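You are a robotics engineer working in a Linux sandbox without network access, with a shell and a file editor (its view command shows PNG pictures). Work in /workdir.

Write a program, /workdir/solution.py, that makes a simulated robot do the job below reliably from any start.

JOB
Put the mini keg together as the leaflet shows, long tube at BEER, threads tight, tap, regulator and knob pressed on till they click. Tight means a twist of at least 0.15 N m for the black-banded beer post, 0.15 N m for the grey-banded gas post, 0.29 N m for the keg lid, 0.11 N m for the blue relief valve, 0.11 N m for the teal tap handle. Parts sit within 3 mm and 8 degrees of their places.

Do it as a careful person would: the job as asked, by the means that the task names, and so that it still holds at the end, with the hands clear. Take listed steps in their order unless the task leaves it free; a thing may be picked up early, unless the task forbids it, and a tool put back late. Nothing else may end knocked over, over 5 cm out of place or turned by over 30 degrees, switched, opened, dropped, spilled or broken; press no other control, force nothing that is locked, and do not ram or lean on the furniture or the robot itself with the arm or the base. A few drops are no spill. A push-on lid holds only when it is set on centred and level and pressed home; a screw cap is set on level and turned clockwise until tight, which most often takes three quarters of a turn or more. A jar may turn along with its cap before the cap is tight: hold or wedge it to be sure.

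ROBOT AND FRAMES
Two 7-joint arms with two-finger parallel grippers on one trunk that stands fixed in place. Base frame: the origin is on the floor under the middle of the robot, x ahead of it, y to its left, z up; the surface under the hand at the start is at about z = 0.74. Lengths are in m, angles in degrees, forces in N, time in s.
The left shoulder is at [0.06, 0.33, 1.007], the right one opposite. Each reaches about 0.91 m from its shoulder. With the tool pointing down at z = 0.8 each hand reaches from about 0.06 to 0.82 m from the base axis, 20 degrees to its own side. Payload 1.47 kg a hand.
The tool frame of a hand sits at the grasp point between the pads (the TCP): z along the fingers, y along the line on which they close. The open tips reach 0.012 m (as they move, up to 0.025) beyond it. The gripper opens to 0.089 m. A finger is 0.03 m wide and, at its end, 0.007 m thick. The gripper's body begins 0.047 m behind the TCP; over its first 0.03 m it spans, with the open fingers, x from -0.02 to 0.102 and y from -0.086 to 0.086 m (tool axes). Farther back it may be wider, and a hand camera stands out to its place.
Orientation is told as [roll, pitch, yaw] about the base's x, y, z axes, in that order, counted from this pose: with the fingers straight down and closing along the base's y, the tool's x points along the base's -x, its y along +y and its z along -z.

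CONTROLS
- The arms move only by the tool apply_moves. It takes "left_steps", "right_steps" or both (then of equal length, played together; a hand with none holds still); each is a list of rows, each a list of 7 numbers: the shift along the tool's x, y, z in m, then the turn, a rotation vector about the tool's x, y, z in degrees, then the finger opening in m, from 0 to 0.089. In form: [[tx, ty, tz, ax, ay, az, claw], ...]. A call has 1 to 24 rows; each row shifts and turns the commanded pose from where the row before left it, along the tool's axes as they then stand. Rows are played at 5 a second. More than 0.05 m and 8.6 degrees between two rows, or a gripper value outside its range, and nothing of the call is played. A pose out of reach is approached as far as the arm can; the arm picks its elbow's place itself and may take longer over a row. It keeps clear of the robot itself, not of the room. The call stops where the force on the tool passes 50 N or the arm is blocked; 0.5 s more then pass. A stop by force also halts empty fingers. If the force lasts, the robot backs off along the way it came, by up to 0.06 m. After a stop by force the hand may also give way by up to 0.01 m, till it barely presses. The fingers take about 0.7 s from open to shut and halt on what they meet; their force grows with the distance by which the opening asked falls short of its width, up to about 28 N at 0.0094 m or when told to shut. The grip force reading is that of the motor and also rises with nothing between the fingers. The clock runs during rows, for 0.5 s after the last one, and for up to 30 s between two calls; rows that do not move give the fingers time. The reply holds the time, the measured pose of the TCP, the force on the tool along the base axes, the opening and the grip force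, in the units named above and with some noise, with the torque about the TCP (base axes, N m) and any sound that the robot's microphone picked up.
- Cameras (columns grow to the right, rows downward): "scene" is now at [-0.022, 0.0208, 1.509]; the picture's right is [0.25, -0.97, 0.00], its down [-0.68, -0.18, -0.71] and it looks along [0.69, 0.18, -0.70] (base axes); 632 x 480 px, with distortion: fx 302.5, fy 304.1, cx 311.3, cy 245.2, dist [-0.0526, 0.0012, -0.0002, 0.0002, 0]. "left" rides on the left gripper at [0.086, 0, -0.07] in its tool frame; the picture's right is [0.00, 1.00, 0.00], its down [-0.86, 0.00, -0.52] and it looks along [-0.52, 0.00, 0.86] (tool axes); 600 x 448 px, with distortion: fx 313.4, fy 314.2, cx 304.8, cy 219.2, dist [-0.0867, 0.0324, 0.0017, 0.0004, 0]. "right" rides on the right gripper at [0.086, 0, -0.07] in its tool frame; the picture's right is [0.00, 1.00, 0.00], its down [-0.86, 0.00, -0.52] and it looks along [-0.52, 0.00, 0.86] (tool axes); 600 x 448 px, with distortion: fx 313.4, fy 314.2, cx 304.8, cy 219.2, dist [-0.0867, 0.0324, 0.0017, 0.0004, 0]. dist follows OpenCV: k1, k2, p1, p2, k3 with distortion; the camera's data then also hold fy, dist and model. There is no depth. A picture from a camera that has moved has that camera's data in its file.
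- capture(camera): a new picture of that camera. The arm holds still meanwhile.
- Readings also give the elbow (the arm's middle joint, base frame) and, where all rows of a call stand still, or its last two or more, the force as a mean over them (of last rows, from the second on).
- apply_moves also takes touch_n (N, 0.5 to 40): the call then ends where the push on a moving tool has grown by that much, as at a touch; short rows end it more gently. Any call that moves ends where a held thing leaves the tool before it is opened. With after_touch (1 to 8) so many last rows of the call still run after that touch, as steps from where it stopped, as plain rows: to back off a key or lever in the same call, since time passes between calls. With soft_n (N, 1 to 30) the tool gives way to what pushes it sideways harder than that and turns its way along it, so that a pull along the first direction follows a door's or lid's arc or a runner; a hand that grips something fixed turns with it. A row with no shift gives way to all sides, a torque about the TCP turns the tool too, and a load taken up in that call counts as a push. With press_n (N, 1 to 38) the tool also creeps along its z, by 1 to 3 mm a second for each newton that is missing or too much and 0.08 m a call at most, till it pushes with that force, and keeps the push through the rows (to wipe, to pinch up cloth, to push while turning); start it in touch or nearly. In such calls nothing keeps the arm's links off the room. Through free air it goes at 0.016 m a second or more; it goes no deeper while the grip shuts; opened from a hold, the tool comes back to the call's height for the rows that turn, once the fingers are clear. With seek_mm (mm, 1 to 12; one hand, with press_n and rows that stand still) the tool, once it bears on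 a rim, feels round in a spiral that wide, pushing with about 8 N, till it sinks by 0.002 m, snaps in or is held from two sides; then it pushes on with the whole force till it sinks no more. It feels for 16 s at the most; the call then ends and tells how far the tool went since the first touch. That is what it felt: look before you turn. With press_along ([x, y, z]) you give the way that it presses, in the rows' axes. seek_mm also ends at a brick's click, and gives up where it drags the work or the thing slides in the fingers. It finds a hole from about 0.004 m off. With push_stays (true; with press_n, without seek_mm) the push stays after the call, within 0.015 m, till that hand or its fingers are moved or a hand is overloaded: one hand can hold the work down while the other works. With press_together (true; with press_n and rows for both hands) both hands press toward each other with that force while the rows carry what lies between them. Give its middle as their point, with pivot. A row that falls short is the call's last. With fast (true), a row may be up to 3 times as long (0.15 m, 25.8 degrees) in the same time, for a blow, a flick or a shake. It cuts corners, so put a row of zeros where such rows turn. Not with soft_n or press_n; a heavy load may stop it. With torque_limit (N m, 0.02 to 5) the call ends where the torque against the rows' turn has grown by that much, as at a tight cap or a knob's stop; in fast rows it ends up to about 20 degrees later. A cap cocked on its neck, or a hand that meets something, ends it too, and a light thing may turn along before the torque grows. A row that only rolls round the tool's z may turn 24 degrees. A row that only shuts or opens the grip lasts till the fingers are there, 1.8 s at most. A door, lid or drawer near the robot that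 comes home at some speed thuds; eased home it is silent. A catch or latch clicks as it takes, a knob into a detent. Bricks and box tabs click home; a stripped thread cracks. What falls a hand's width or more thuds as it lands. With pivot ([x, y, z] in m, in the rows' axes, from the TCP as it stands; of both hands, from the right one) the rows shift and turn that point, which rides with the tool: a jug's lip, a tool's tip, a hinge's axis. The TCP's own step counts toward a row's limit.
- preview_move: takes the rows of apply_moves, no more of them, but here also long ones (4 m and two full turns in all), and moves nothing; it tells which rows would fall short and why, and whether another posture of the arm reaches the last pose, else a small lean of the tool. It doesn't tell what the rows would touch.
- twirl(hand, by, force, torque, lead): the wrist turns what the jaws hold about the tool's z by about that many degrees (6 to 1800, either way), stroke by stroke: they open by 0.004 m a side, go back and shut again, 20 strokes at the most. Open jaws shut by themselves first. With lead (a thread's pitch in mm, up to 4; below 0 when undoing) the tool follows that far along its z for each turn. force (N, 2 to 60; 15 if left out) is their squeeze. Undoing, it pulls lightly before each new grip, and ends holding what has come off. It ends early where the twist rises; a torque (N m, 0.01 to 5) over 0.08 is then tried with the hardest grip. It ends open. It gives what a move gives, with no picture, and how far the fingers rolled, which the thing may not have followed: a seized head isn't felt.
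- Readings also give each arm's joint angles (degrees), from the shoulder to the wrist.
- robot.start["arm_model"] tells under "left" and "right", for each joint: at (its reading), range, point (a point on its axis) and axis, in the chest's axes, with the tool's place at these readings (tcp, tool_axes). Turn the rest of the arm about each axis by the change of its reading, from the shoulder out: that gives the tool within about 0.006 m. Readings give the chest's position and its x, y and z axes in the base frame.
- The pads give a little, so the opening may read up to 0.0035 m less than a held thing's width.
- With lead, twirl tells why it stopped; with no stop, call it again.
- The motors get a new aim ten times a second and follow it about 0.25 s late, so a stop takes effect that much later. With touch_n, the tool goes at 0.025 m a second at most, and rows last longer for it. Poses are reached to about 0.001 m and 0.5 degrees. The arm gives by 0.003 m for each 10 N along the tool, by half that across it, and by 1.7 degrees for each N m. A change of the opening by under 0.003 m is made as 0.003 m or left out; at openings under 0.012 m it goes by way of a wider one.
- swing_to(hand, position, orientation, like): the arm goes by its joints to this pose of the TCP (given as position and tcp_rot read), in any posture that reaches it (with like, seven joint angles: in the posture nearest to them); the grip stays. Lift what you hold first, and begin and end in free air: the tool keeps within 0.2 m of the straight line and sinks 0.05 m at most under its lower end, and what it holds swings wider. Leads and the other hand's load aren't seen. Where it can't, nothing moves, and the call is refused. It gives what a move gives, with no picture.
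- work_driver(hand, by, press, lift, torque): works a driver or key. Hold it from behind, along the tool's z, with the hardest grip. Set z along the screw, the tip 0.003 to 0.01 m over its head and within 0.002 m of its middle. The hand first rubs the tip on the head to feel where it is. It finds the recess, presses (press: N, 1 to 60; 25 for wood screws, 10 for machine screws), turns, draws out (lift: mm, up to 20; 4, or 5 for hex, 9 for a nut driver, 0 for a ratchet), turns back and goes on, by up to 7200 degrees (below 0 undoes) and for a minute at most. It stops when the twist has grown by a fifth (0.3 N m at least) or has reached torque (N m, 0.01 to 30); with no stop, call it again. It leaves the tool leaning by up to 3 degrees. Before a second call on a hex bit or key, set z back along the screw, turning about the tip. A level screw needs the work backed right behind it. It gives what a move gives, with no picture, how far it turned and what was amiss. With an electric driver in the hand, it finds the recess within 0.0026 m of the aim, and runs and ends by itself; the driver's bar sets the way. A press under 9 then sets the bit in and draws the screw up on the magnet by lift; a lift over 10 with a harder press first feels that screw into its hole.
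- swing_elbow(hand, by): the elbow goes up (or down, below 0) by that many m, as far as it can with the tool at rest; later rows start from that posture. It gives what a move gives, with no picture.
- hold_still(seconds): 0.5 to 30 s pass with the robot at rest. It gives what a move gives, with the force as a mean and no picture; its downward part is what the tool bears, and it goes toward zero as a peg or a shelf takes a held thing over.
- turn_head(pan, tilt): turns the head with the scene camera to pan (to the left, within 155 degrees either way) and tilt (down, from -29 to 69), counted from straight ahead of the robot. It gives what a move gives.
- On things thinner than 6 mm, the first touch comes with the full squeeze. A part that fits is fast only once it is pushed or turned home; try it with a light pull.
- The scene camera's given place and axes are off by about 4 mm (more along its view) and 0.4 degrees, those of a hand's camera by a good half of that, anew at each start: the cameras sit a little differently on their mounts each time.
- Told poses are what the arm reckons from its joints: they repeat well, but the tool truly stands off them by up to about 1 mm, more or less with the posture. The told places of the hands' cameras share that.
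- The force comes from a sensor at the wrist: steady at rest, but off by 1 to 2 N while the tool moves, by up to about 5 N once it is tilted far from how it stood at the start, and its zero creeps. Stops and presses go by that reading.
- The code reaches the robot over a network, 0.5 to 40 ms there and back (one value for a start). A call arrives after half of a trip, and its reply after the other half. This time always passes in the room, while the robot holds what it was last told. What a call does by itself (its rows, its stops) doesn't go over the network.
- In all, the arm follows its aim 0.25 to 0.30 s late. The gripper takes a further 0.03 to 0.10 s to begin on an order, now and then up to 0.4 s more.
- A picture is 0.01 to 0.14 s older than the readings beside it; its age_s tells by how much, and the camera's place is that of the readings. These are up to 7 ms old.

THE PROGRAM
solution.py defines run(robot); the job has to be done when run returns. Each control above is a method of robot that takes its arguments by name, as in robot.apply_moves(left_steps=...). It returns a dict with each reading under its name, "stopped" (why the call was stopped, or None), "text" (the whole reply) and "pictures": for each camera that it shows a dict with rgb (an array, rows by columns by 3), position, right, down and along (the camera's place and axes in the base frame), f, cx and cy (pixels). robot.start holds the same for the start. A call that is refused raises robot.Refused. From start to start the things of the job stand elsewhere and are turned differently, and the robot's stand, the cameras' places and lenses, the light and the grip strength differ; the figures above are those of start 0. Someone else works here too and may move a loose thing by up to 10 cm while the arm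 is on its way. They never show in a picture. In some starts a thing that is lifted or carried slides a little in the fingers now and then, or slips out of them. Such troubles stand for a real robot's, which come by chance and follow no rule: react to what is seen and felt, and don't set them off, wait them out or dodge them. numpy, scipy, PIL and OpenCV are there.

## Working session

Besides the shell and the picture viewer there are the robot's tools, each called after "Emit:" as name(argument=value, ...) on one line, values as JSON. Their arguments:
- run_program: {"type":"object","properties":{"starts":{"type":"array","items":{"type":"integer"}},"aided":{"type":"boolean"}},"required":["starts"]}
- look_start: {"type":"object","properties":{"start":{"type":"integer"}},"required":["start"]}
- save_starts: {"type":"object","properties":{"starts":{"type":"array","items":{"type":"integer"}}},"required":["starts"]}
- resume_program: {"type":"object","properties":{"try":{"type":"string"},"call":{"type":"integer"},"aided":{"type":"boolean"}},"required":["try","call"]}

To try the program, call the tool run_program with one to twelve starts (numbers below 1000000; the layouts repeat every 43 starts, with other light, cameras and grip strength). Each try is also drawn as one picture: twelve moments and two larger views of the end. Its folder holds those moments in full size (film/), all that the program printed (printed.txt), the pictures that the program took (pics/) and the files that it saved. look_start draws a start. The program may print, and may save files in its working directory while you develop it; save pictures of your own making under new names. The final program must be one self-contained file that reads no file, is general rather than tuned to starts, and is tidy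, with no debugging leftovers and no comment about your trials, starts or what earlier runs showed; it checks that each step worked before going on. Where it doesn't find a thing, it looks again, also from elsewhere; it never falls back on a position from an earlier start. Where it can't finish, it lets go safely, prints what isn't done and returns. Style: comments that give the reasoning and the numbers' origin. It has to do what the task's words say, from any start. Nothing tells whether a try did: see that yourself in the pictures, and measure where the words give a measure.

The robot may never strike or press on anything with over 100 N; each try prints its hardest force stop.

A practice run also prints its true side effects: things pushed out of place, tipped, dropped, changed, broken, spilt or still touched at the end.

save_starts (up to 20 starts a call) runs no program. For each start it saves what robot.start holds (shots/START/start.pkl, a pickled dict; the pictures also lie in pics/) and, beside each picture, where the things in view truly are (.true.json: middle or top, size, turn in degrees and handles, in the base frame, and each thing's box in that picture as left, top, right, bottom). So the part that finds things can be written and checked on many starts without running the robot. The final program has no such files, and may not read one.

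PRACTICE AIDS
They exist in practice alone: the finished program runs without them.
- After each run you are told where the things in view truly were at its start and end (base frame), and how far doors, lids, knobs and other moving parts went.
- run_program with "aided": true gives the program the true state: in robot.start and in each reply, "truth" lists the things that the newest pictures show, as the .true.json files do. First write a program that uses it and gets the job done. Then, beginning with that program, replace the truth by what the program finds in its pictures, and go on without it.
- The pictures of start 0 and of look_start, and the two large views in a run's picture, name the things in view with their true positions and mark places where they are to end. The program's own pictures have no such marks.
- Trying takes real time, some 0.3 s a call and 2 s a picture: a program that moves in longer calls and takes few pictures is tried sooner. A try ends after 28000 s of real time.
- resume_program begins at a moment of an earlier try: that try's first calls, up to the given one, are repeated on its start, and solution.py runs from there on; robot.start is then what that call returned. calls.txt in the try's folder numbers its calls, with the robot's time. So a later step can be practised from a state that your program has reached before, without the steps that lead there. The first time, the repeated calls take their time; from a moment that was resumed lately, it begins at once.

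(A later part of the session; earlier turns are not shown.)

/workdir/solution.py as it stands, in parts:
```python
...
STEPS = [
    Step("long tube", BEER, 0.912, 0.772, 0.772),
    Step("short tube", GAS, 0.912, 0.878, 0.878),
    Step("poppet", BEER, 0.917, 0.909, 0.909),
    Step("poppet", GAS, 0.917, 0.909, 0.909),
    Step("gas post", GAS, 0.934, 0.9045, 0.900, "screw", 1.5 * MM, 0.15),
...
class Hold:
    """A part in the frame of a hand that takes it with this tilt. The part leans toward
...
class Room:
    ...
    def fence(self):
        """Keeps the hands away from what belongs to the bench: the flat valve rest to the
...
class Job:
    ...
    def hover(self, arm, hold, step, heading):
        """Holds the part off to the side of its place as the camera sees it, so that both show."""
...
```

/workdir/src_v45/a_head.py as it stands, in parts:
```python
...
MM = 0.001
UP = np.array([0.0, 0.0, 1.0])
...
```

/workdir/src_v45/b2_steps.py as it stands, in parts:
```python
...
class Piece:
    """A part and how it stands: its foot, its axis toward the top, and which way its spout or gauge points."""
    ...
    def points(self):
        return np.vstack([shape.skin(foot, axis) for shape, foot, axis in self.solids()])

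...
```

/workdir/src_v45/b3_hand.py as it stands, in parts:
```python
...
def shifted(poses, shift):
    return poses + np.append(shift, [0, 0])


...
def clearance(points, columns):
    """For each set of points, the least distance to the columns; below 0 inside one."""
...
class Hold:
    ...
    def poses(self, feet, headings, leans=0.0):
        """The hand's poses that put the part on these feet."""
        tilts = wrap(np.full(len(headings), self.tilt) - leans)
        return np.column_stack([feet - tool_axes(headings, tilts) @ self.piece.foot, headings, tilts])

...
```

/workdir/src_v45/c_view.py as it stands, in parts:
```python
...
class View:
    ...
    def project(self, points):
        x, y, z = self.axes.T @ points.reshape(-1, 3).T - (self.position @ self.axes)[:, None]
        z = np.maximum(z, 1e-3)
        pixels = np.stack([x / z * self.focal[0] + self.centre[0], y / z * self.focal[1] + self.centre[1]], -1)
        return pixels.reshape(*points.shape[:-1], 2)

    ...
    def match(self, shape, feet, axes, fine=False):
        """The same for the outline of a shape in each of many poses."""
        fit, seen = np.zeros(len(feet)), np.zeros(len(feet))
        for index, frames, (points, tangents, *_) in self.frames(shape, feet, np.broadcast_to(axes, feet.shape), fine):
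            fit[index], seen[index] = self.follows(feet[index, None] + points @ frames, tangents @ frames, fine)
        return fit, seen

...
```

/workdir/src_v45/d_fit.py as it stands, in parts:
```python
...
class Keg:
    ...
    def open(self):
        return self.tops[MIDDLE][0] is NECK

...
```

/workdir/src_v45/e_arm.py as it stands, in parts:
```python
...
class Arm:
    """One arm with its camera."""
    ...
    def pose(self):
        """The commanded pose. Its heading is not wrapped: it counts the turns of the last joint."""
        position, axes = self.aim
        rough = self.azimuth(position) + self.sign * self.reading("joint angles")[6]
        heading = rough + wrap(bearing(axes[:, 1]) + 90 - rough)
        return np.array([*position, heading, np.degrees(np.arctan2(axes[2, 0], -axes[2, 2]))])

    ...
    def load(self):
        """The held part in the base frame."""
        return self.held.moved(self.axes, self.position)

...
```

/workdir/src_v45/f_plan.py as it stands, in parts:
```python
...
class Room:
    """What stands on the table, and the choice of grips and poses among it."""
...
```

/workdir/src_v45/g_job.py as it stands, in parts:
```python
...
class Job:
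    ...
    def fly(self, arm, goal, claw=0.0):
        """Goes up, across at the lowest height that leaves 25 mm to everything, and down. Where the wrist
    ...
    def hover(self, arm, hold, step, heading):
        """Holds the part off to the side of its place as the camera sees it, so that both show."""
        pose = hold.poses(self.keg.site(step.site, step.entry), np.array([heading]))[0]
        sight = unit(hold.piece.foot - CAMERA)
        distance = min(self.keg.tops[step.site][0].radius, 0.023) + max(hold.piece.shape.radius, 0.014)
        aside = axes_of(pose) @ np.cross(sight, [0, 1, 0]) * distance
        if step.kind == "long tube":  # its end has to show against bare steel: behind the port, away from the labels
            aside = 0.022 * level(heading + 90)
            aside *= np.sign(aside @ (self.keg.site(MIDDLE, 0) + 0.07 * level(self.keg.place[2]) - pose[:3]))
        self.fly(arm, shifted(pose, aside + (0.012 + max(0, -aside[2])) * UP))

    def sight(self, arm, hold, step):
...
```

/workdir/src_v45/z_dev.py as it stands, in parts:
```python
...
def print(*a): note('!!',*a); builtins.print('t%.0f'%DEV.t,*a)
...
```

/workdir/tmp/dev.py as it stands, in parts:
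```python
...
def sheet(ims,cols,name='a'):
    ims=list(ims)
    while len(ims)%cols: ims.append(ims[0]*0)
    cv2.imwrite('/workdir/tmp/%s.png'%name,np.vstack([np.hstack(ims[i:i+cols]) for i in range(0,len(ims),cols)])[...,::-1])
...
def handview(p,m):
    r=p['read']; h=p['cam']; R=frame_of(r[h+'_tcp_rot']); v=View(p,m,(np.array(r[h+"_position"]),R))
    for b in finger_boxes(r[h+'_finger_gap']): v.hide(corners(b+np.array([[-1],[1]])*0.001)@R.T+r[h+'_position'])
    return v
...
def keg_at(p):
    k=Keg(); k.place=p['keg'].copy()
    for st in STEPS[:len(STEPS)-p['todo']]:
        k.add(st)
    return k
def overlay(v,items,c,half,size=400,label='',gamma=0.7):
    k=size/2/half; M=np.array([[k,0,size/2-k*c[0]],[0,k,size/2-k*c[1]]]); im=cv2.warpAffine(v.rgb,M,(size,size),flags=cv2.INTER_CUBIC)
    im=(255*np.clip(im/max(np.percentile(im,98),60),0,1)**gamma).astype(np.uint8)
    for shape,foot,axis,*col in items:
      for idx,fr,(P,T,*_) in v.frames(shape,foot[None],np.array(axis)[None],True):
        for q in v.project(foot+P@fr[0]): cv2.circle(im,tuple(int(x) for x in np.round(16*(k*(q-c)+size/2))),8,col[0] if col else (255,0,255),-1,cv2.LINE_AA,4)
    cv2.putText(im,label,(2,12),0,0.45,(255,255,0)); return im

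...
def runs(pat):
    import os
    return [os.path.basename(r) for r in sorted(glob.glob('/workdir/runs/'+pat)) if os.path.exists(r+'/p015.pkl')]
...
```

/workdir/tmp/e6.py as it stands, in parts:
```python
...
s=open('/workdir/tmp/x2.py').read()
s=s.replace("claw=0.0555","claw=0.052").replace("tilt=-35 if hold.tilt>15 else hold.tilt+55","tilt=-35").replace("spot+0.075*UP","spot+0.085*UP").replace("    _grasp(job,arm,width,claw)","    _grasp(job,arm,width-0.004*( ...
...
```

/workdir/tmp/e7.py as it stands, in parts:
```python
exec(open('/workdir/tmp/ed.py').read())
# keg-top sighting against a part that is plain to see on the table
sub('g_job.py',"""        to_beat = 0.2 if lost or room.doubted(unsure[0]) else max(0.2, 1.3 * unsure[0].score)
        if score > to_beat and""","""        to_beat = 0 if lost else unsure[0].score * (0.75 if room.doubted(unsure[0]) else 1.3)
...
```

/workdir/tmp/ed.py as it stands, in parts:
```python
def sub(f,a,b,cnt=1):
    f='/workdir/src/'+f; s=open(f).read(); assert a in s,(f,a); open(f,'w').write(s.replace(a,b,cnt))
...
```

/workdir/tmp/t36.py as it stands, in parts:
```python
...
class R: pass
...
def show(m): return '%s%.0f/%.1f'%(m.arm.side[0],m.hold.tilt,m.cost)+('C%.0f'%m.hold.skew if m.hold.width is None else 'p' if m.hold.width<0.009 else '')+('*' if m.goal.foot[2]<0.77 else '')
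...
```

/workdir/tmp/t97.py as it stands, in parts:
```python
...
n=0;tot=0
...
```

```bash
cd /workdir; grep -n "def shifted" -A4 src/*.py; cat > tmp/t122.py <<'E'
__name__='x'; exec(open('/workdir/tmp/t36.py').read())
start=pickle.load(open('shots/0/start.pkl','rb')); n=0
for run in runs('04[678]_*'):
    nos=[l.split()[2] for l in open('runs/%s/log.txt'%run) if re.match(r'#\d+\s+pic \d+ sight',l)]
    for no in nos:
        p=pickle.load(open('runs/%s/p%s.pkl'%(run,no),'rb')); r=R(); r.start={**start,**p['read']}; arm=Arm(r,p['cam']); room=Room([arm]); room.keg=keg_at(p); room.leaflet.place=p['leaflet']
        held=Piece(*p['held']); pose=arm.pose; lifts=pose+np.outer(np.arange(0,0.05,0.004),[0,0,1,0,0])
        c=room.clearance(arm.points(lifts,arm.gap,[held.points()])); n+=1
        if c[0]<0.004: print(run,no,p['tag'],'tilt %.0f'%pose[4],(c*1000).round(0),'F',p['read'][p['cam']+'_contact_force'])
print(n)
E
python3 tmp/t122.py; grep -E "== plan|confirm|!!" runs/048_start140/log.txt | cut -c1-200 | sed -n '/beer post/,$p' | head -24; grep -B2 -A3 "BAD CONFIRM" runs/048_start14[05]/log.txt | cut -c1-200
```

```text
src/b3_hand.py:25:def shifted(poses, shift):
src/b3_hand.py-26-    return poses + np.append(shift, [0, 0])
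src/b3_hand.py-27-
src/b3_hand.py-28-
src/b3_hand.py-29-def tip_depth(gap):
047_start140 038 sight lid tilt 30 [  2.   6.  10.  14.  18.  22.  26.  30.  34.  38.  62.  65. 100.] F [-0.2, 0.6, -0.5]
048_start140 077 sight lid tilt 30 [  3.   7.  11.  15.  19.  23.  27.  31.  35.  39.  63. 100. 100.] F [-0.3, 0.7, -0.5]
048_start142 072 sight lid tilt 55 [-7. -4. -0.  4.  8. 12. 16. 20. 24. 28. 32. 36. 40.] F [-1.7, -4.7, 19.5]
406
== plan beer post left cost 1.2 tilt 0 width 25 pick [ 0.5832  0.335   0.7754 90.      0.    ] place [ 0.65    0.031   0.9399 90.      0.    ]
      confirm err [ 1.2 -1.4  0. ] nose None moved 1.0
!! beer post: the beer post slipped out
!! LYING beer post [0.68, 0.361, 0.752] 90 found
!! no plan beer post [0.051 0.259 0.754]
!! beer post: no hand gets at it
!! LYING beer post [0.68, 0.361, 0.752] 90 found
!! LYING beer post [0.68, 0.361, 0.752] 90 found
== plan beer post left cost 10.1 tilt 92 width 25 pick [ 0.6743  0.3591  0.767  -4.7662  0.    ] place [0.5963 0.3393 0.767  0.     0.    ]
      confirm lying [-0.3 -0.7  0.8] heading 174 lean 92 -6.0 90
== plan beer post left cost 14.6 tilt 0 width 0 pick [  0.6797   0.3603   0.7661 353.8873   0.    ] place [  0.5202  -0.0407   0.7661 315.       0.    ]
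      confirm lying [-0.3 -0.7  0.8] heading 172 lean 92 -6.0 90
!! LYING beer post [0.521, -0.038, 0.752] 96 found
== plan beer post right cost 7.1 tilt 62 width 25 pick [  0.518   -0.0343   0.7712 136.5099 -30.    ] place [ 0.5931 -0.0779  0.7704 67.5    62.    ]
      confirm lying [ 1.7 -0.7  0.8] heading 138 lean 92 -45.0 96
== plan beer post left cost 1.9 tilt 0 width 25 pick [  0.6005  -0.0611   0.7754 217.5      0.    ] place [ 0.6507  0.0317  0.9399 90.      0.    ]
      confirm err [ 0.8 -0.2  0. ] nose None moved 2.0
== plan gasket left cost 2.6 tilt 0 width 10 pick [  0.4824   0.4307   0.7675 337.5      0.    ] place [  0.659    0.1207   0.9425 337.5      0.    ]
      confirm err [0.2 0.  0. ] nose None moved 1.0
== plan lid right cost 3.5 tilt 30 width 58 pick [ 0.8742 -0.2117  0.7684  0.     30.    ] place [ 0.6499  0.0968  0.9414 82.5    30.    ]
      confirm err [ 0.4 -0.8  0. ] nose None moved 4.0
      confirm err [-0.1 -1.6  0.5] nose None moved 1.0
== plan valve left cost 1.4 tilt 0 width 21 pick [  0.4485   0.0436   0.7725 337.5      0.    ] place [0.6495 0.0988 0.9545 7.5    0.    ]
      confirm err [-0.7  0.4  0. ] nose None moved 4.0
runs/048_start140/log.txt-#449   pic 088 approach regulator
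runs/048_start140/log.txt-      confirm err [-0.   0.2  0. ] nose 87.0 moved 3.0
runs/048_start140/log.txt:!! BAD CONFIRM regulator
runs/048_start140/log.txt-== plan regulator right cost 5.2 tilt 10 width 28 pick [ 0.7908 -0.1653  0.785  -2.     10.    ] place [ 0.4802 -0.0207  0.785  90.     10.    ]
runs/048_start140/log.txt-#450 t841.0 r fly n5 fast=1.0 0.7904 -0.1652 0.8459 h-2.0 t10.3 F-0.5,1.0,0.6  g42.2/0 q3=-12 q7=13 
runs/048_start140/log.txt-#451   pic 089 approach regulator
--
runs/048_start145/log.txt-#158   pic 033 approach beer post
runs/048_start145/log.txt-      confirm err [0.3 3.9 3.7] nose None moved 1.0
runs/048_start145/log.txt:!! BAD CONFIRM beer post
runs/048_start145/log.txt-#159 t294.1 l descend n11 touch_=5.0 0.5502 -0.0147 0.9424 h105.2 t-0.2 F-0.2,-0.2,-0.5  g38.9/0 q3=-27 q7=132 
runs/048_start145/log.txt-#160 t295.1 l grasp n1  0.5502 -0.0147 0.9431 h105.2 t-0.2 F0.0,0.1,-0.5  g24.0/14 q3=-27 q7=132 
runs/048_start145/log.txt-#161 t295.8 l grasp n1  0.5502 -0.0147 0.9431 h105.2 t-0.2 F-0.1,0.1,-0.6  g24.0/14 q3=-27 q7=132 
```

```bash
cd /workdir; cat > tmp/e8.py <<'E'
exec(open('/workdir/tmp/ed.py').read())
sub('g_job.py','''        """Holds the part off to the side of its place as the camera sees it, so that both show."""''','''        """Holds the part off to the side of its place as the camera sees it, so that both show,
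        and as low as the hand stays clear of what is on the keg."""''')
sub('g_job.py',"""        self.fly(arm, shifted(pose, aside + (0.012 + max(0, -aside[2])) * UP))
""","""        poses = np.array([shifted(pose, aside + (lift + max(0, -aside[2])) * UP) for lift in np.arange(12, 60, 4) * MM])
        clear = self.room.clearance(arm.points(poses, arm.gap, [hold.piece.points()])) > 0.003
        self.fly(arm, poses[clear.argmax()])
""")
E
python3 tmp/e8.py; grep -E "== plan|confirm|!!|sight:|TRUE|stock" runs/048_start140/log.txt | cut -c1-220 | sed -n '/plan tap/,$p' | head -24; cat > tmp/t123.py <<'E'
exec(open('/workdir/tmp/dev.py').read())
run='048_start140'; ims=[]
for no in ('088','089','090'):
    p=pickle.load(open('runs/%s/p%s.pkl'%(run,no),'rb')); v=handview(p,p['mount']); t=[t for t in p['truth'] if 'regulator' in t['name']][0]; print(p['tag'],t)
    ims.append(overlay(v,[],v.project(np.array(t['centre'])),90,400,no))
sheet(ims,3)
E
python3 tmp/t123.py
```

```text
== plan tap right cost 5.5 tilt 0 width 27 pick [  0.7085  -0.075    0.7828 -17.       0.    ] place [ 0.5602 -0.0807  0.7828 -0.      0.    ]
      confirm err [-0.6 -0.   0. ] nose 1.0 moved 2.0
== plan tap left cost 2.1 tilt 5 width 27 pick [   0.56     -0.0806    0.784  -180.2       5.    ] place [ 0.6499  0.0305  0.972  -0.0962  5.    ]
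      confirm err [ 0.5 -1.2  0. ] nose -1.0 moved 1.0
      sight: in hand moved [-0.4  0.  -0. ] lean 0.6 0.0 keg moved [-0.6  0.2] site [-0.4  0. ] true-believed [ 1.6 -1.  -0.6] tilt 0
      TRUE [0.2 1.  0. ] tilt 0 yaw -88.0
== plan regulator right cost 8.8 tilt 20 width 7 pick [ 0.7925 -0.1663  0.8219  1.     20.    ] place [ 0.4802 -0.0221  0.8219 90.     20.    ]
      confirm err [-0.   0.2  0. ] nose 87.0 moved 3.0
!! BAD CONFIRM regulator
== plan regulator right cost 5.2 tilt 10 width 28 pick [ 0.7908 -0.1653  0.785  -2.     10.    ] place [ 0.4802 -0.0207  0.785  90.     10.    ]
      confirm err [0.4 0.5 0. ] nose -0.0 moved 0.0
== plan regulator right cost 10.0 tilt 10 width 7 pick [ 0.7913 -0.165   0.8205 16.     10.    ] place [ 0.5602 -0.0807  0.8205 15.     10.    ]
      confirm err [-0.3 -0.9  0. ] nose 7.0 moved 1.0
== plan regulator left cost 2.7 tilt -10 width 28 pick [  0.5603  -0.0808   0.785  -89.7822 -10.    ] place [   0.6497    0.1665    0.973  -179.9762  -10.    ]
      confirm err [-0.4 -0.5  0. ] nose -2.0 moved 1.0
      sight: in hand moved [-0.9  0.   0.2] lean 0.0 0.0 keg moved [ 0.8 -1.2] site [0.3 0.4] true-believed [ 2.   0.9 -0.6] tilt 0
      TRUE [0.6 1.3 0. ] tilt 0 yaw -87.0
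== plan handle left cost 1.5 tilt 10 width 26 pick [  0.4745  -0.1337   0.7931 307.5     10.    ] place [ 0.6496  0.0299  1.0386 15.     10.    ]
      confirm err [-1.   0.4  0. ] nose None moved 3.0
      sight: in hand moved [0.5 0.  0.1] lean -1.0 0.0 keg moved [0. 0.] site [-0.1 -0.1] true-believed [ 1.8 -1.3  0.5] tilt 0
      confirm err [-1.2 -1.4  0.4] nose None moved 1.0
      TRUE [-0.   1.4  0. ] tilt 0 yaw -66.0
== plan knob left cost 4.0 tilt 20 width 28 pick [  0.4756  -0.255    0.7714 277.5     20.    ] place [  0.6486   0.1659   1.0114 345.      20.    ]
      confirm err [-0.7  0.7  0. ] nose None moved 3.0
approach regulator {'name': 'grey gas regulator', 'centre': [0.791, -0.17, 0.772], 'size': [0.032, 0.041, 0.064], 'yaw': 1.0, 'tilt': 0, 'foot_top_z': [0.74, 0.803]}
approach regulator {'name': 'grey gas regulator', 'centre': [0.791, -0.17, 0.772], 'size': [0.032, 0.041, 0.064], 'yaw': 1.0, 'tilt': 0, 'foot_top_z': [0.74, 0.803]}
approach regulator {'name': 'grey gas regulator', 'centre': [0.791, -0.17, 0.772], 'size': [0.032, 0.041, 0.064], 'yaw': 1.0, 'tilt': 0, 'foot_top_z': [0.74, 0.803]}
```

View /workdir/tmp/a.png

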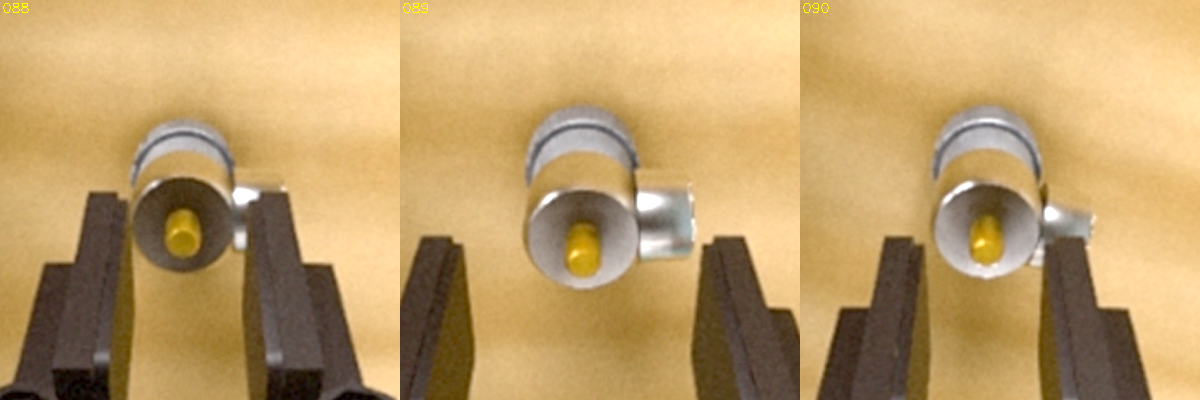

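```bash
cd /workdir; grep -c "leant" runs/04[4-8]_*/log.txt | grep -v ":0"; grep -h "leant" runs/04[4-7]_*/log.txt | cut -c1-200 | head; cat tmp/build.sh; sh tmp/build.sh final; awk 'length>120' solution.py | wc -l; python3 -c "import ast,re,collections
s=open('solution.py').read(); t=ast.parse(s)
names=[n.name for n in ast.walk(t) if isinstance(n,(ast.FunctionDef,ast.ClassDef))]+[x.id for n in t.body if isinstance(n,ast.Assign) for y in n.targets for x in ast.walk(y) if isinstance(x,ast.Name)]
print([n for n in set(names) if len(re.findall(r'\b'+n+r'\b',s))<2])
exec(s)"; grep -nE "#.*\b(trial|start [0-9]|run [0-9]|runs|practice|earlier|debug|TODO)\b" solution.py; grep -n "print(\|open(" solution.py; cat > tmp/t124.py <<'E'
__name__='x'; exec(open('/workdir/tmp/t36.py').read())
start=pickle.load(open('shots/0/start.pkl','rb'))
for run in ('048_start142','048_start146'):
  for no in [l.split()[2] for l in open('runs/%s/log.txt'%run) if re.match(r'#\d+\s+pic \d+ sight',l)]:
    p=pickle.load(open('runs/%s/p%s.pkl'%(run,no),'rb')); r=R(); r.start={**start,**p['read']}; j=Job(r); arm=[a for a in j.arms if a.side==p['cam']][0]; j.room.keg=j.keg=keg_at(p); j.room.leaflet.place=p['leaflet']; j.room.fence(); j.room.loose=[Piece(*q) for q in p['loose']]; j.room.stand=p['stand']
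    step=STEPS[len(STEPS)-p['todo']]; h=Hold(step.kind,0); h.piece=Piece(*p['held']); out=[]; j.fly=lambda a,g: out.append(g); j.hover(arm,h,step,arm.pose[3]); print(step.kind,((out[0]-arm.pose)[:3]*1000).round(),end='; ')
  print()
E
python3 tmp/t124.py; cp -r src src_v46
```

```text
runs/048_start142/log.txt:12
#!/bin/sh
# usage: build.sh final | dev [True|False]
cd /workdir
if [ "$1" = final ]; then cat src/[a-y]*.py > solution.py; else (cat src/[a-z]*.py; echo "CHEAT=${2:-False}"; [ -n "$3" ] && cat $3) > solution.py; fi
python3 -c "import ast;ast.parse(open('solution.py').read())" && wc -l solution.py
2305 solution.py
0
[]
966:    # The valve's chamfer runs close to where its stem would be; on the other parts nothing does.
741:    def open(self):
1706:        print(f"Not finished ({why}); left to do: {', '.join(left)}")
1714:                print(mishap)
1727:                print(f"{step.kind}: {mishap}")
long tube [ 0. -1.  0.]; long tube [ 0. -0.  0.]; short tube [0. 0. 0.]; poppet [-0.  1. -0.]; poppet [-0. -0.  1.]; gas post [-0. -1.  0.]; beer post [ 0.  0. -1.]; gasket [ 1. -1. -0.]; lid [-0.  3. 12.]; lid [ 0. -0. -0.]; valve [-1. -0.  1.]; tap [0. 1. 0.]; regulator [ 0. -0.  0.]; handle [-1.  1.  1.]; knob [ 0.  0. -1.]; 
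long tube [ 1. -0.  0.]; short tube [ 0. -0. -0.]; poppet [0. 0. 0.]; poppet [ 1. -1.  0.]; gas post [0. 1. 1.]; beer post [-0.  0. -0.]; gasket [ 0. -1. -1.]; lid [ 1.  0. -0.]; valve [ 1.  0. -1.]; tap [-1. -0. -1.]; regulator [1. 0. 2.]; handle [ 1. -0.  0.]; knob [-1.  0.  1.]; 
```

```bash
cd /workdir && wc -l solution.py && md5sum solution.py && python -c "import ast;ast.parse(open('solution.py').read());print('ok')" && grep -n "truth\|open(" solution.py | head; ps aux | grep python | head
```

```text
2305 solution.py
4c0b6d8eebe680feae9c310797228e41  solution.py
ok
741:    def open(self):
agent    27841  0.0  0.0   4320  2668 ?        S    01:12   0:00 grep python
```

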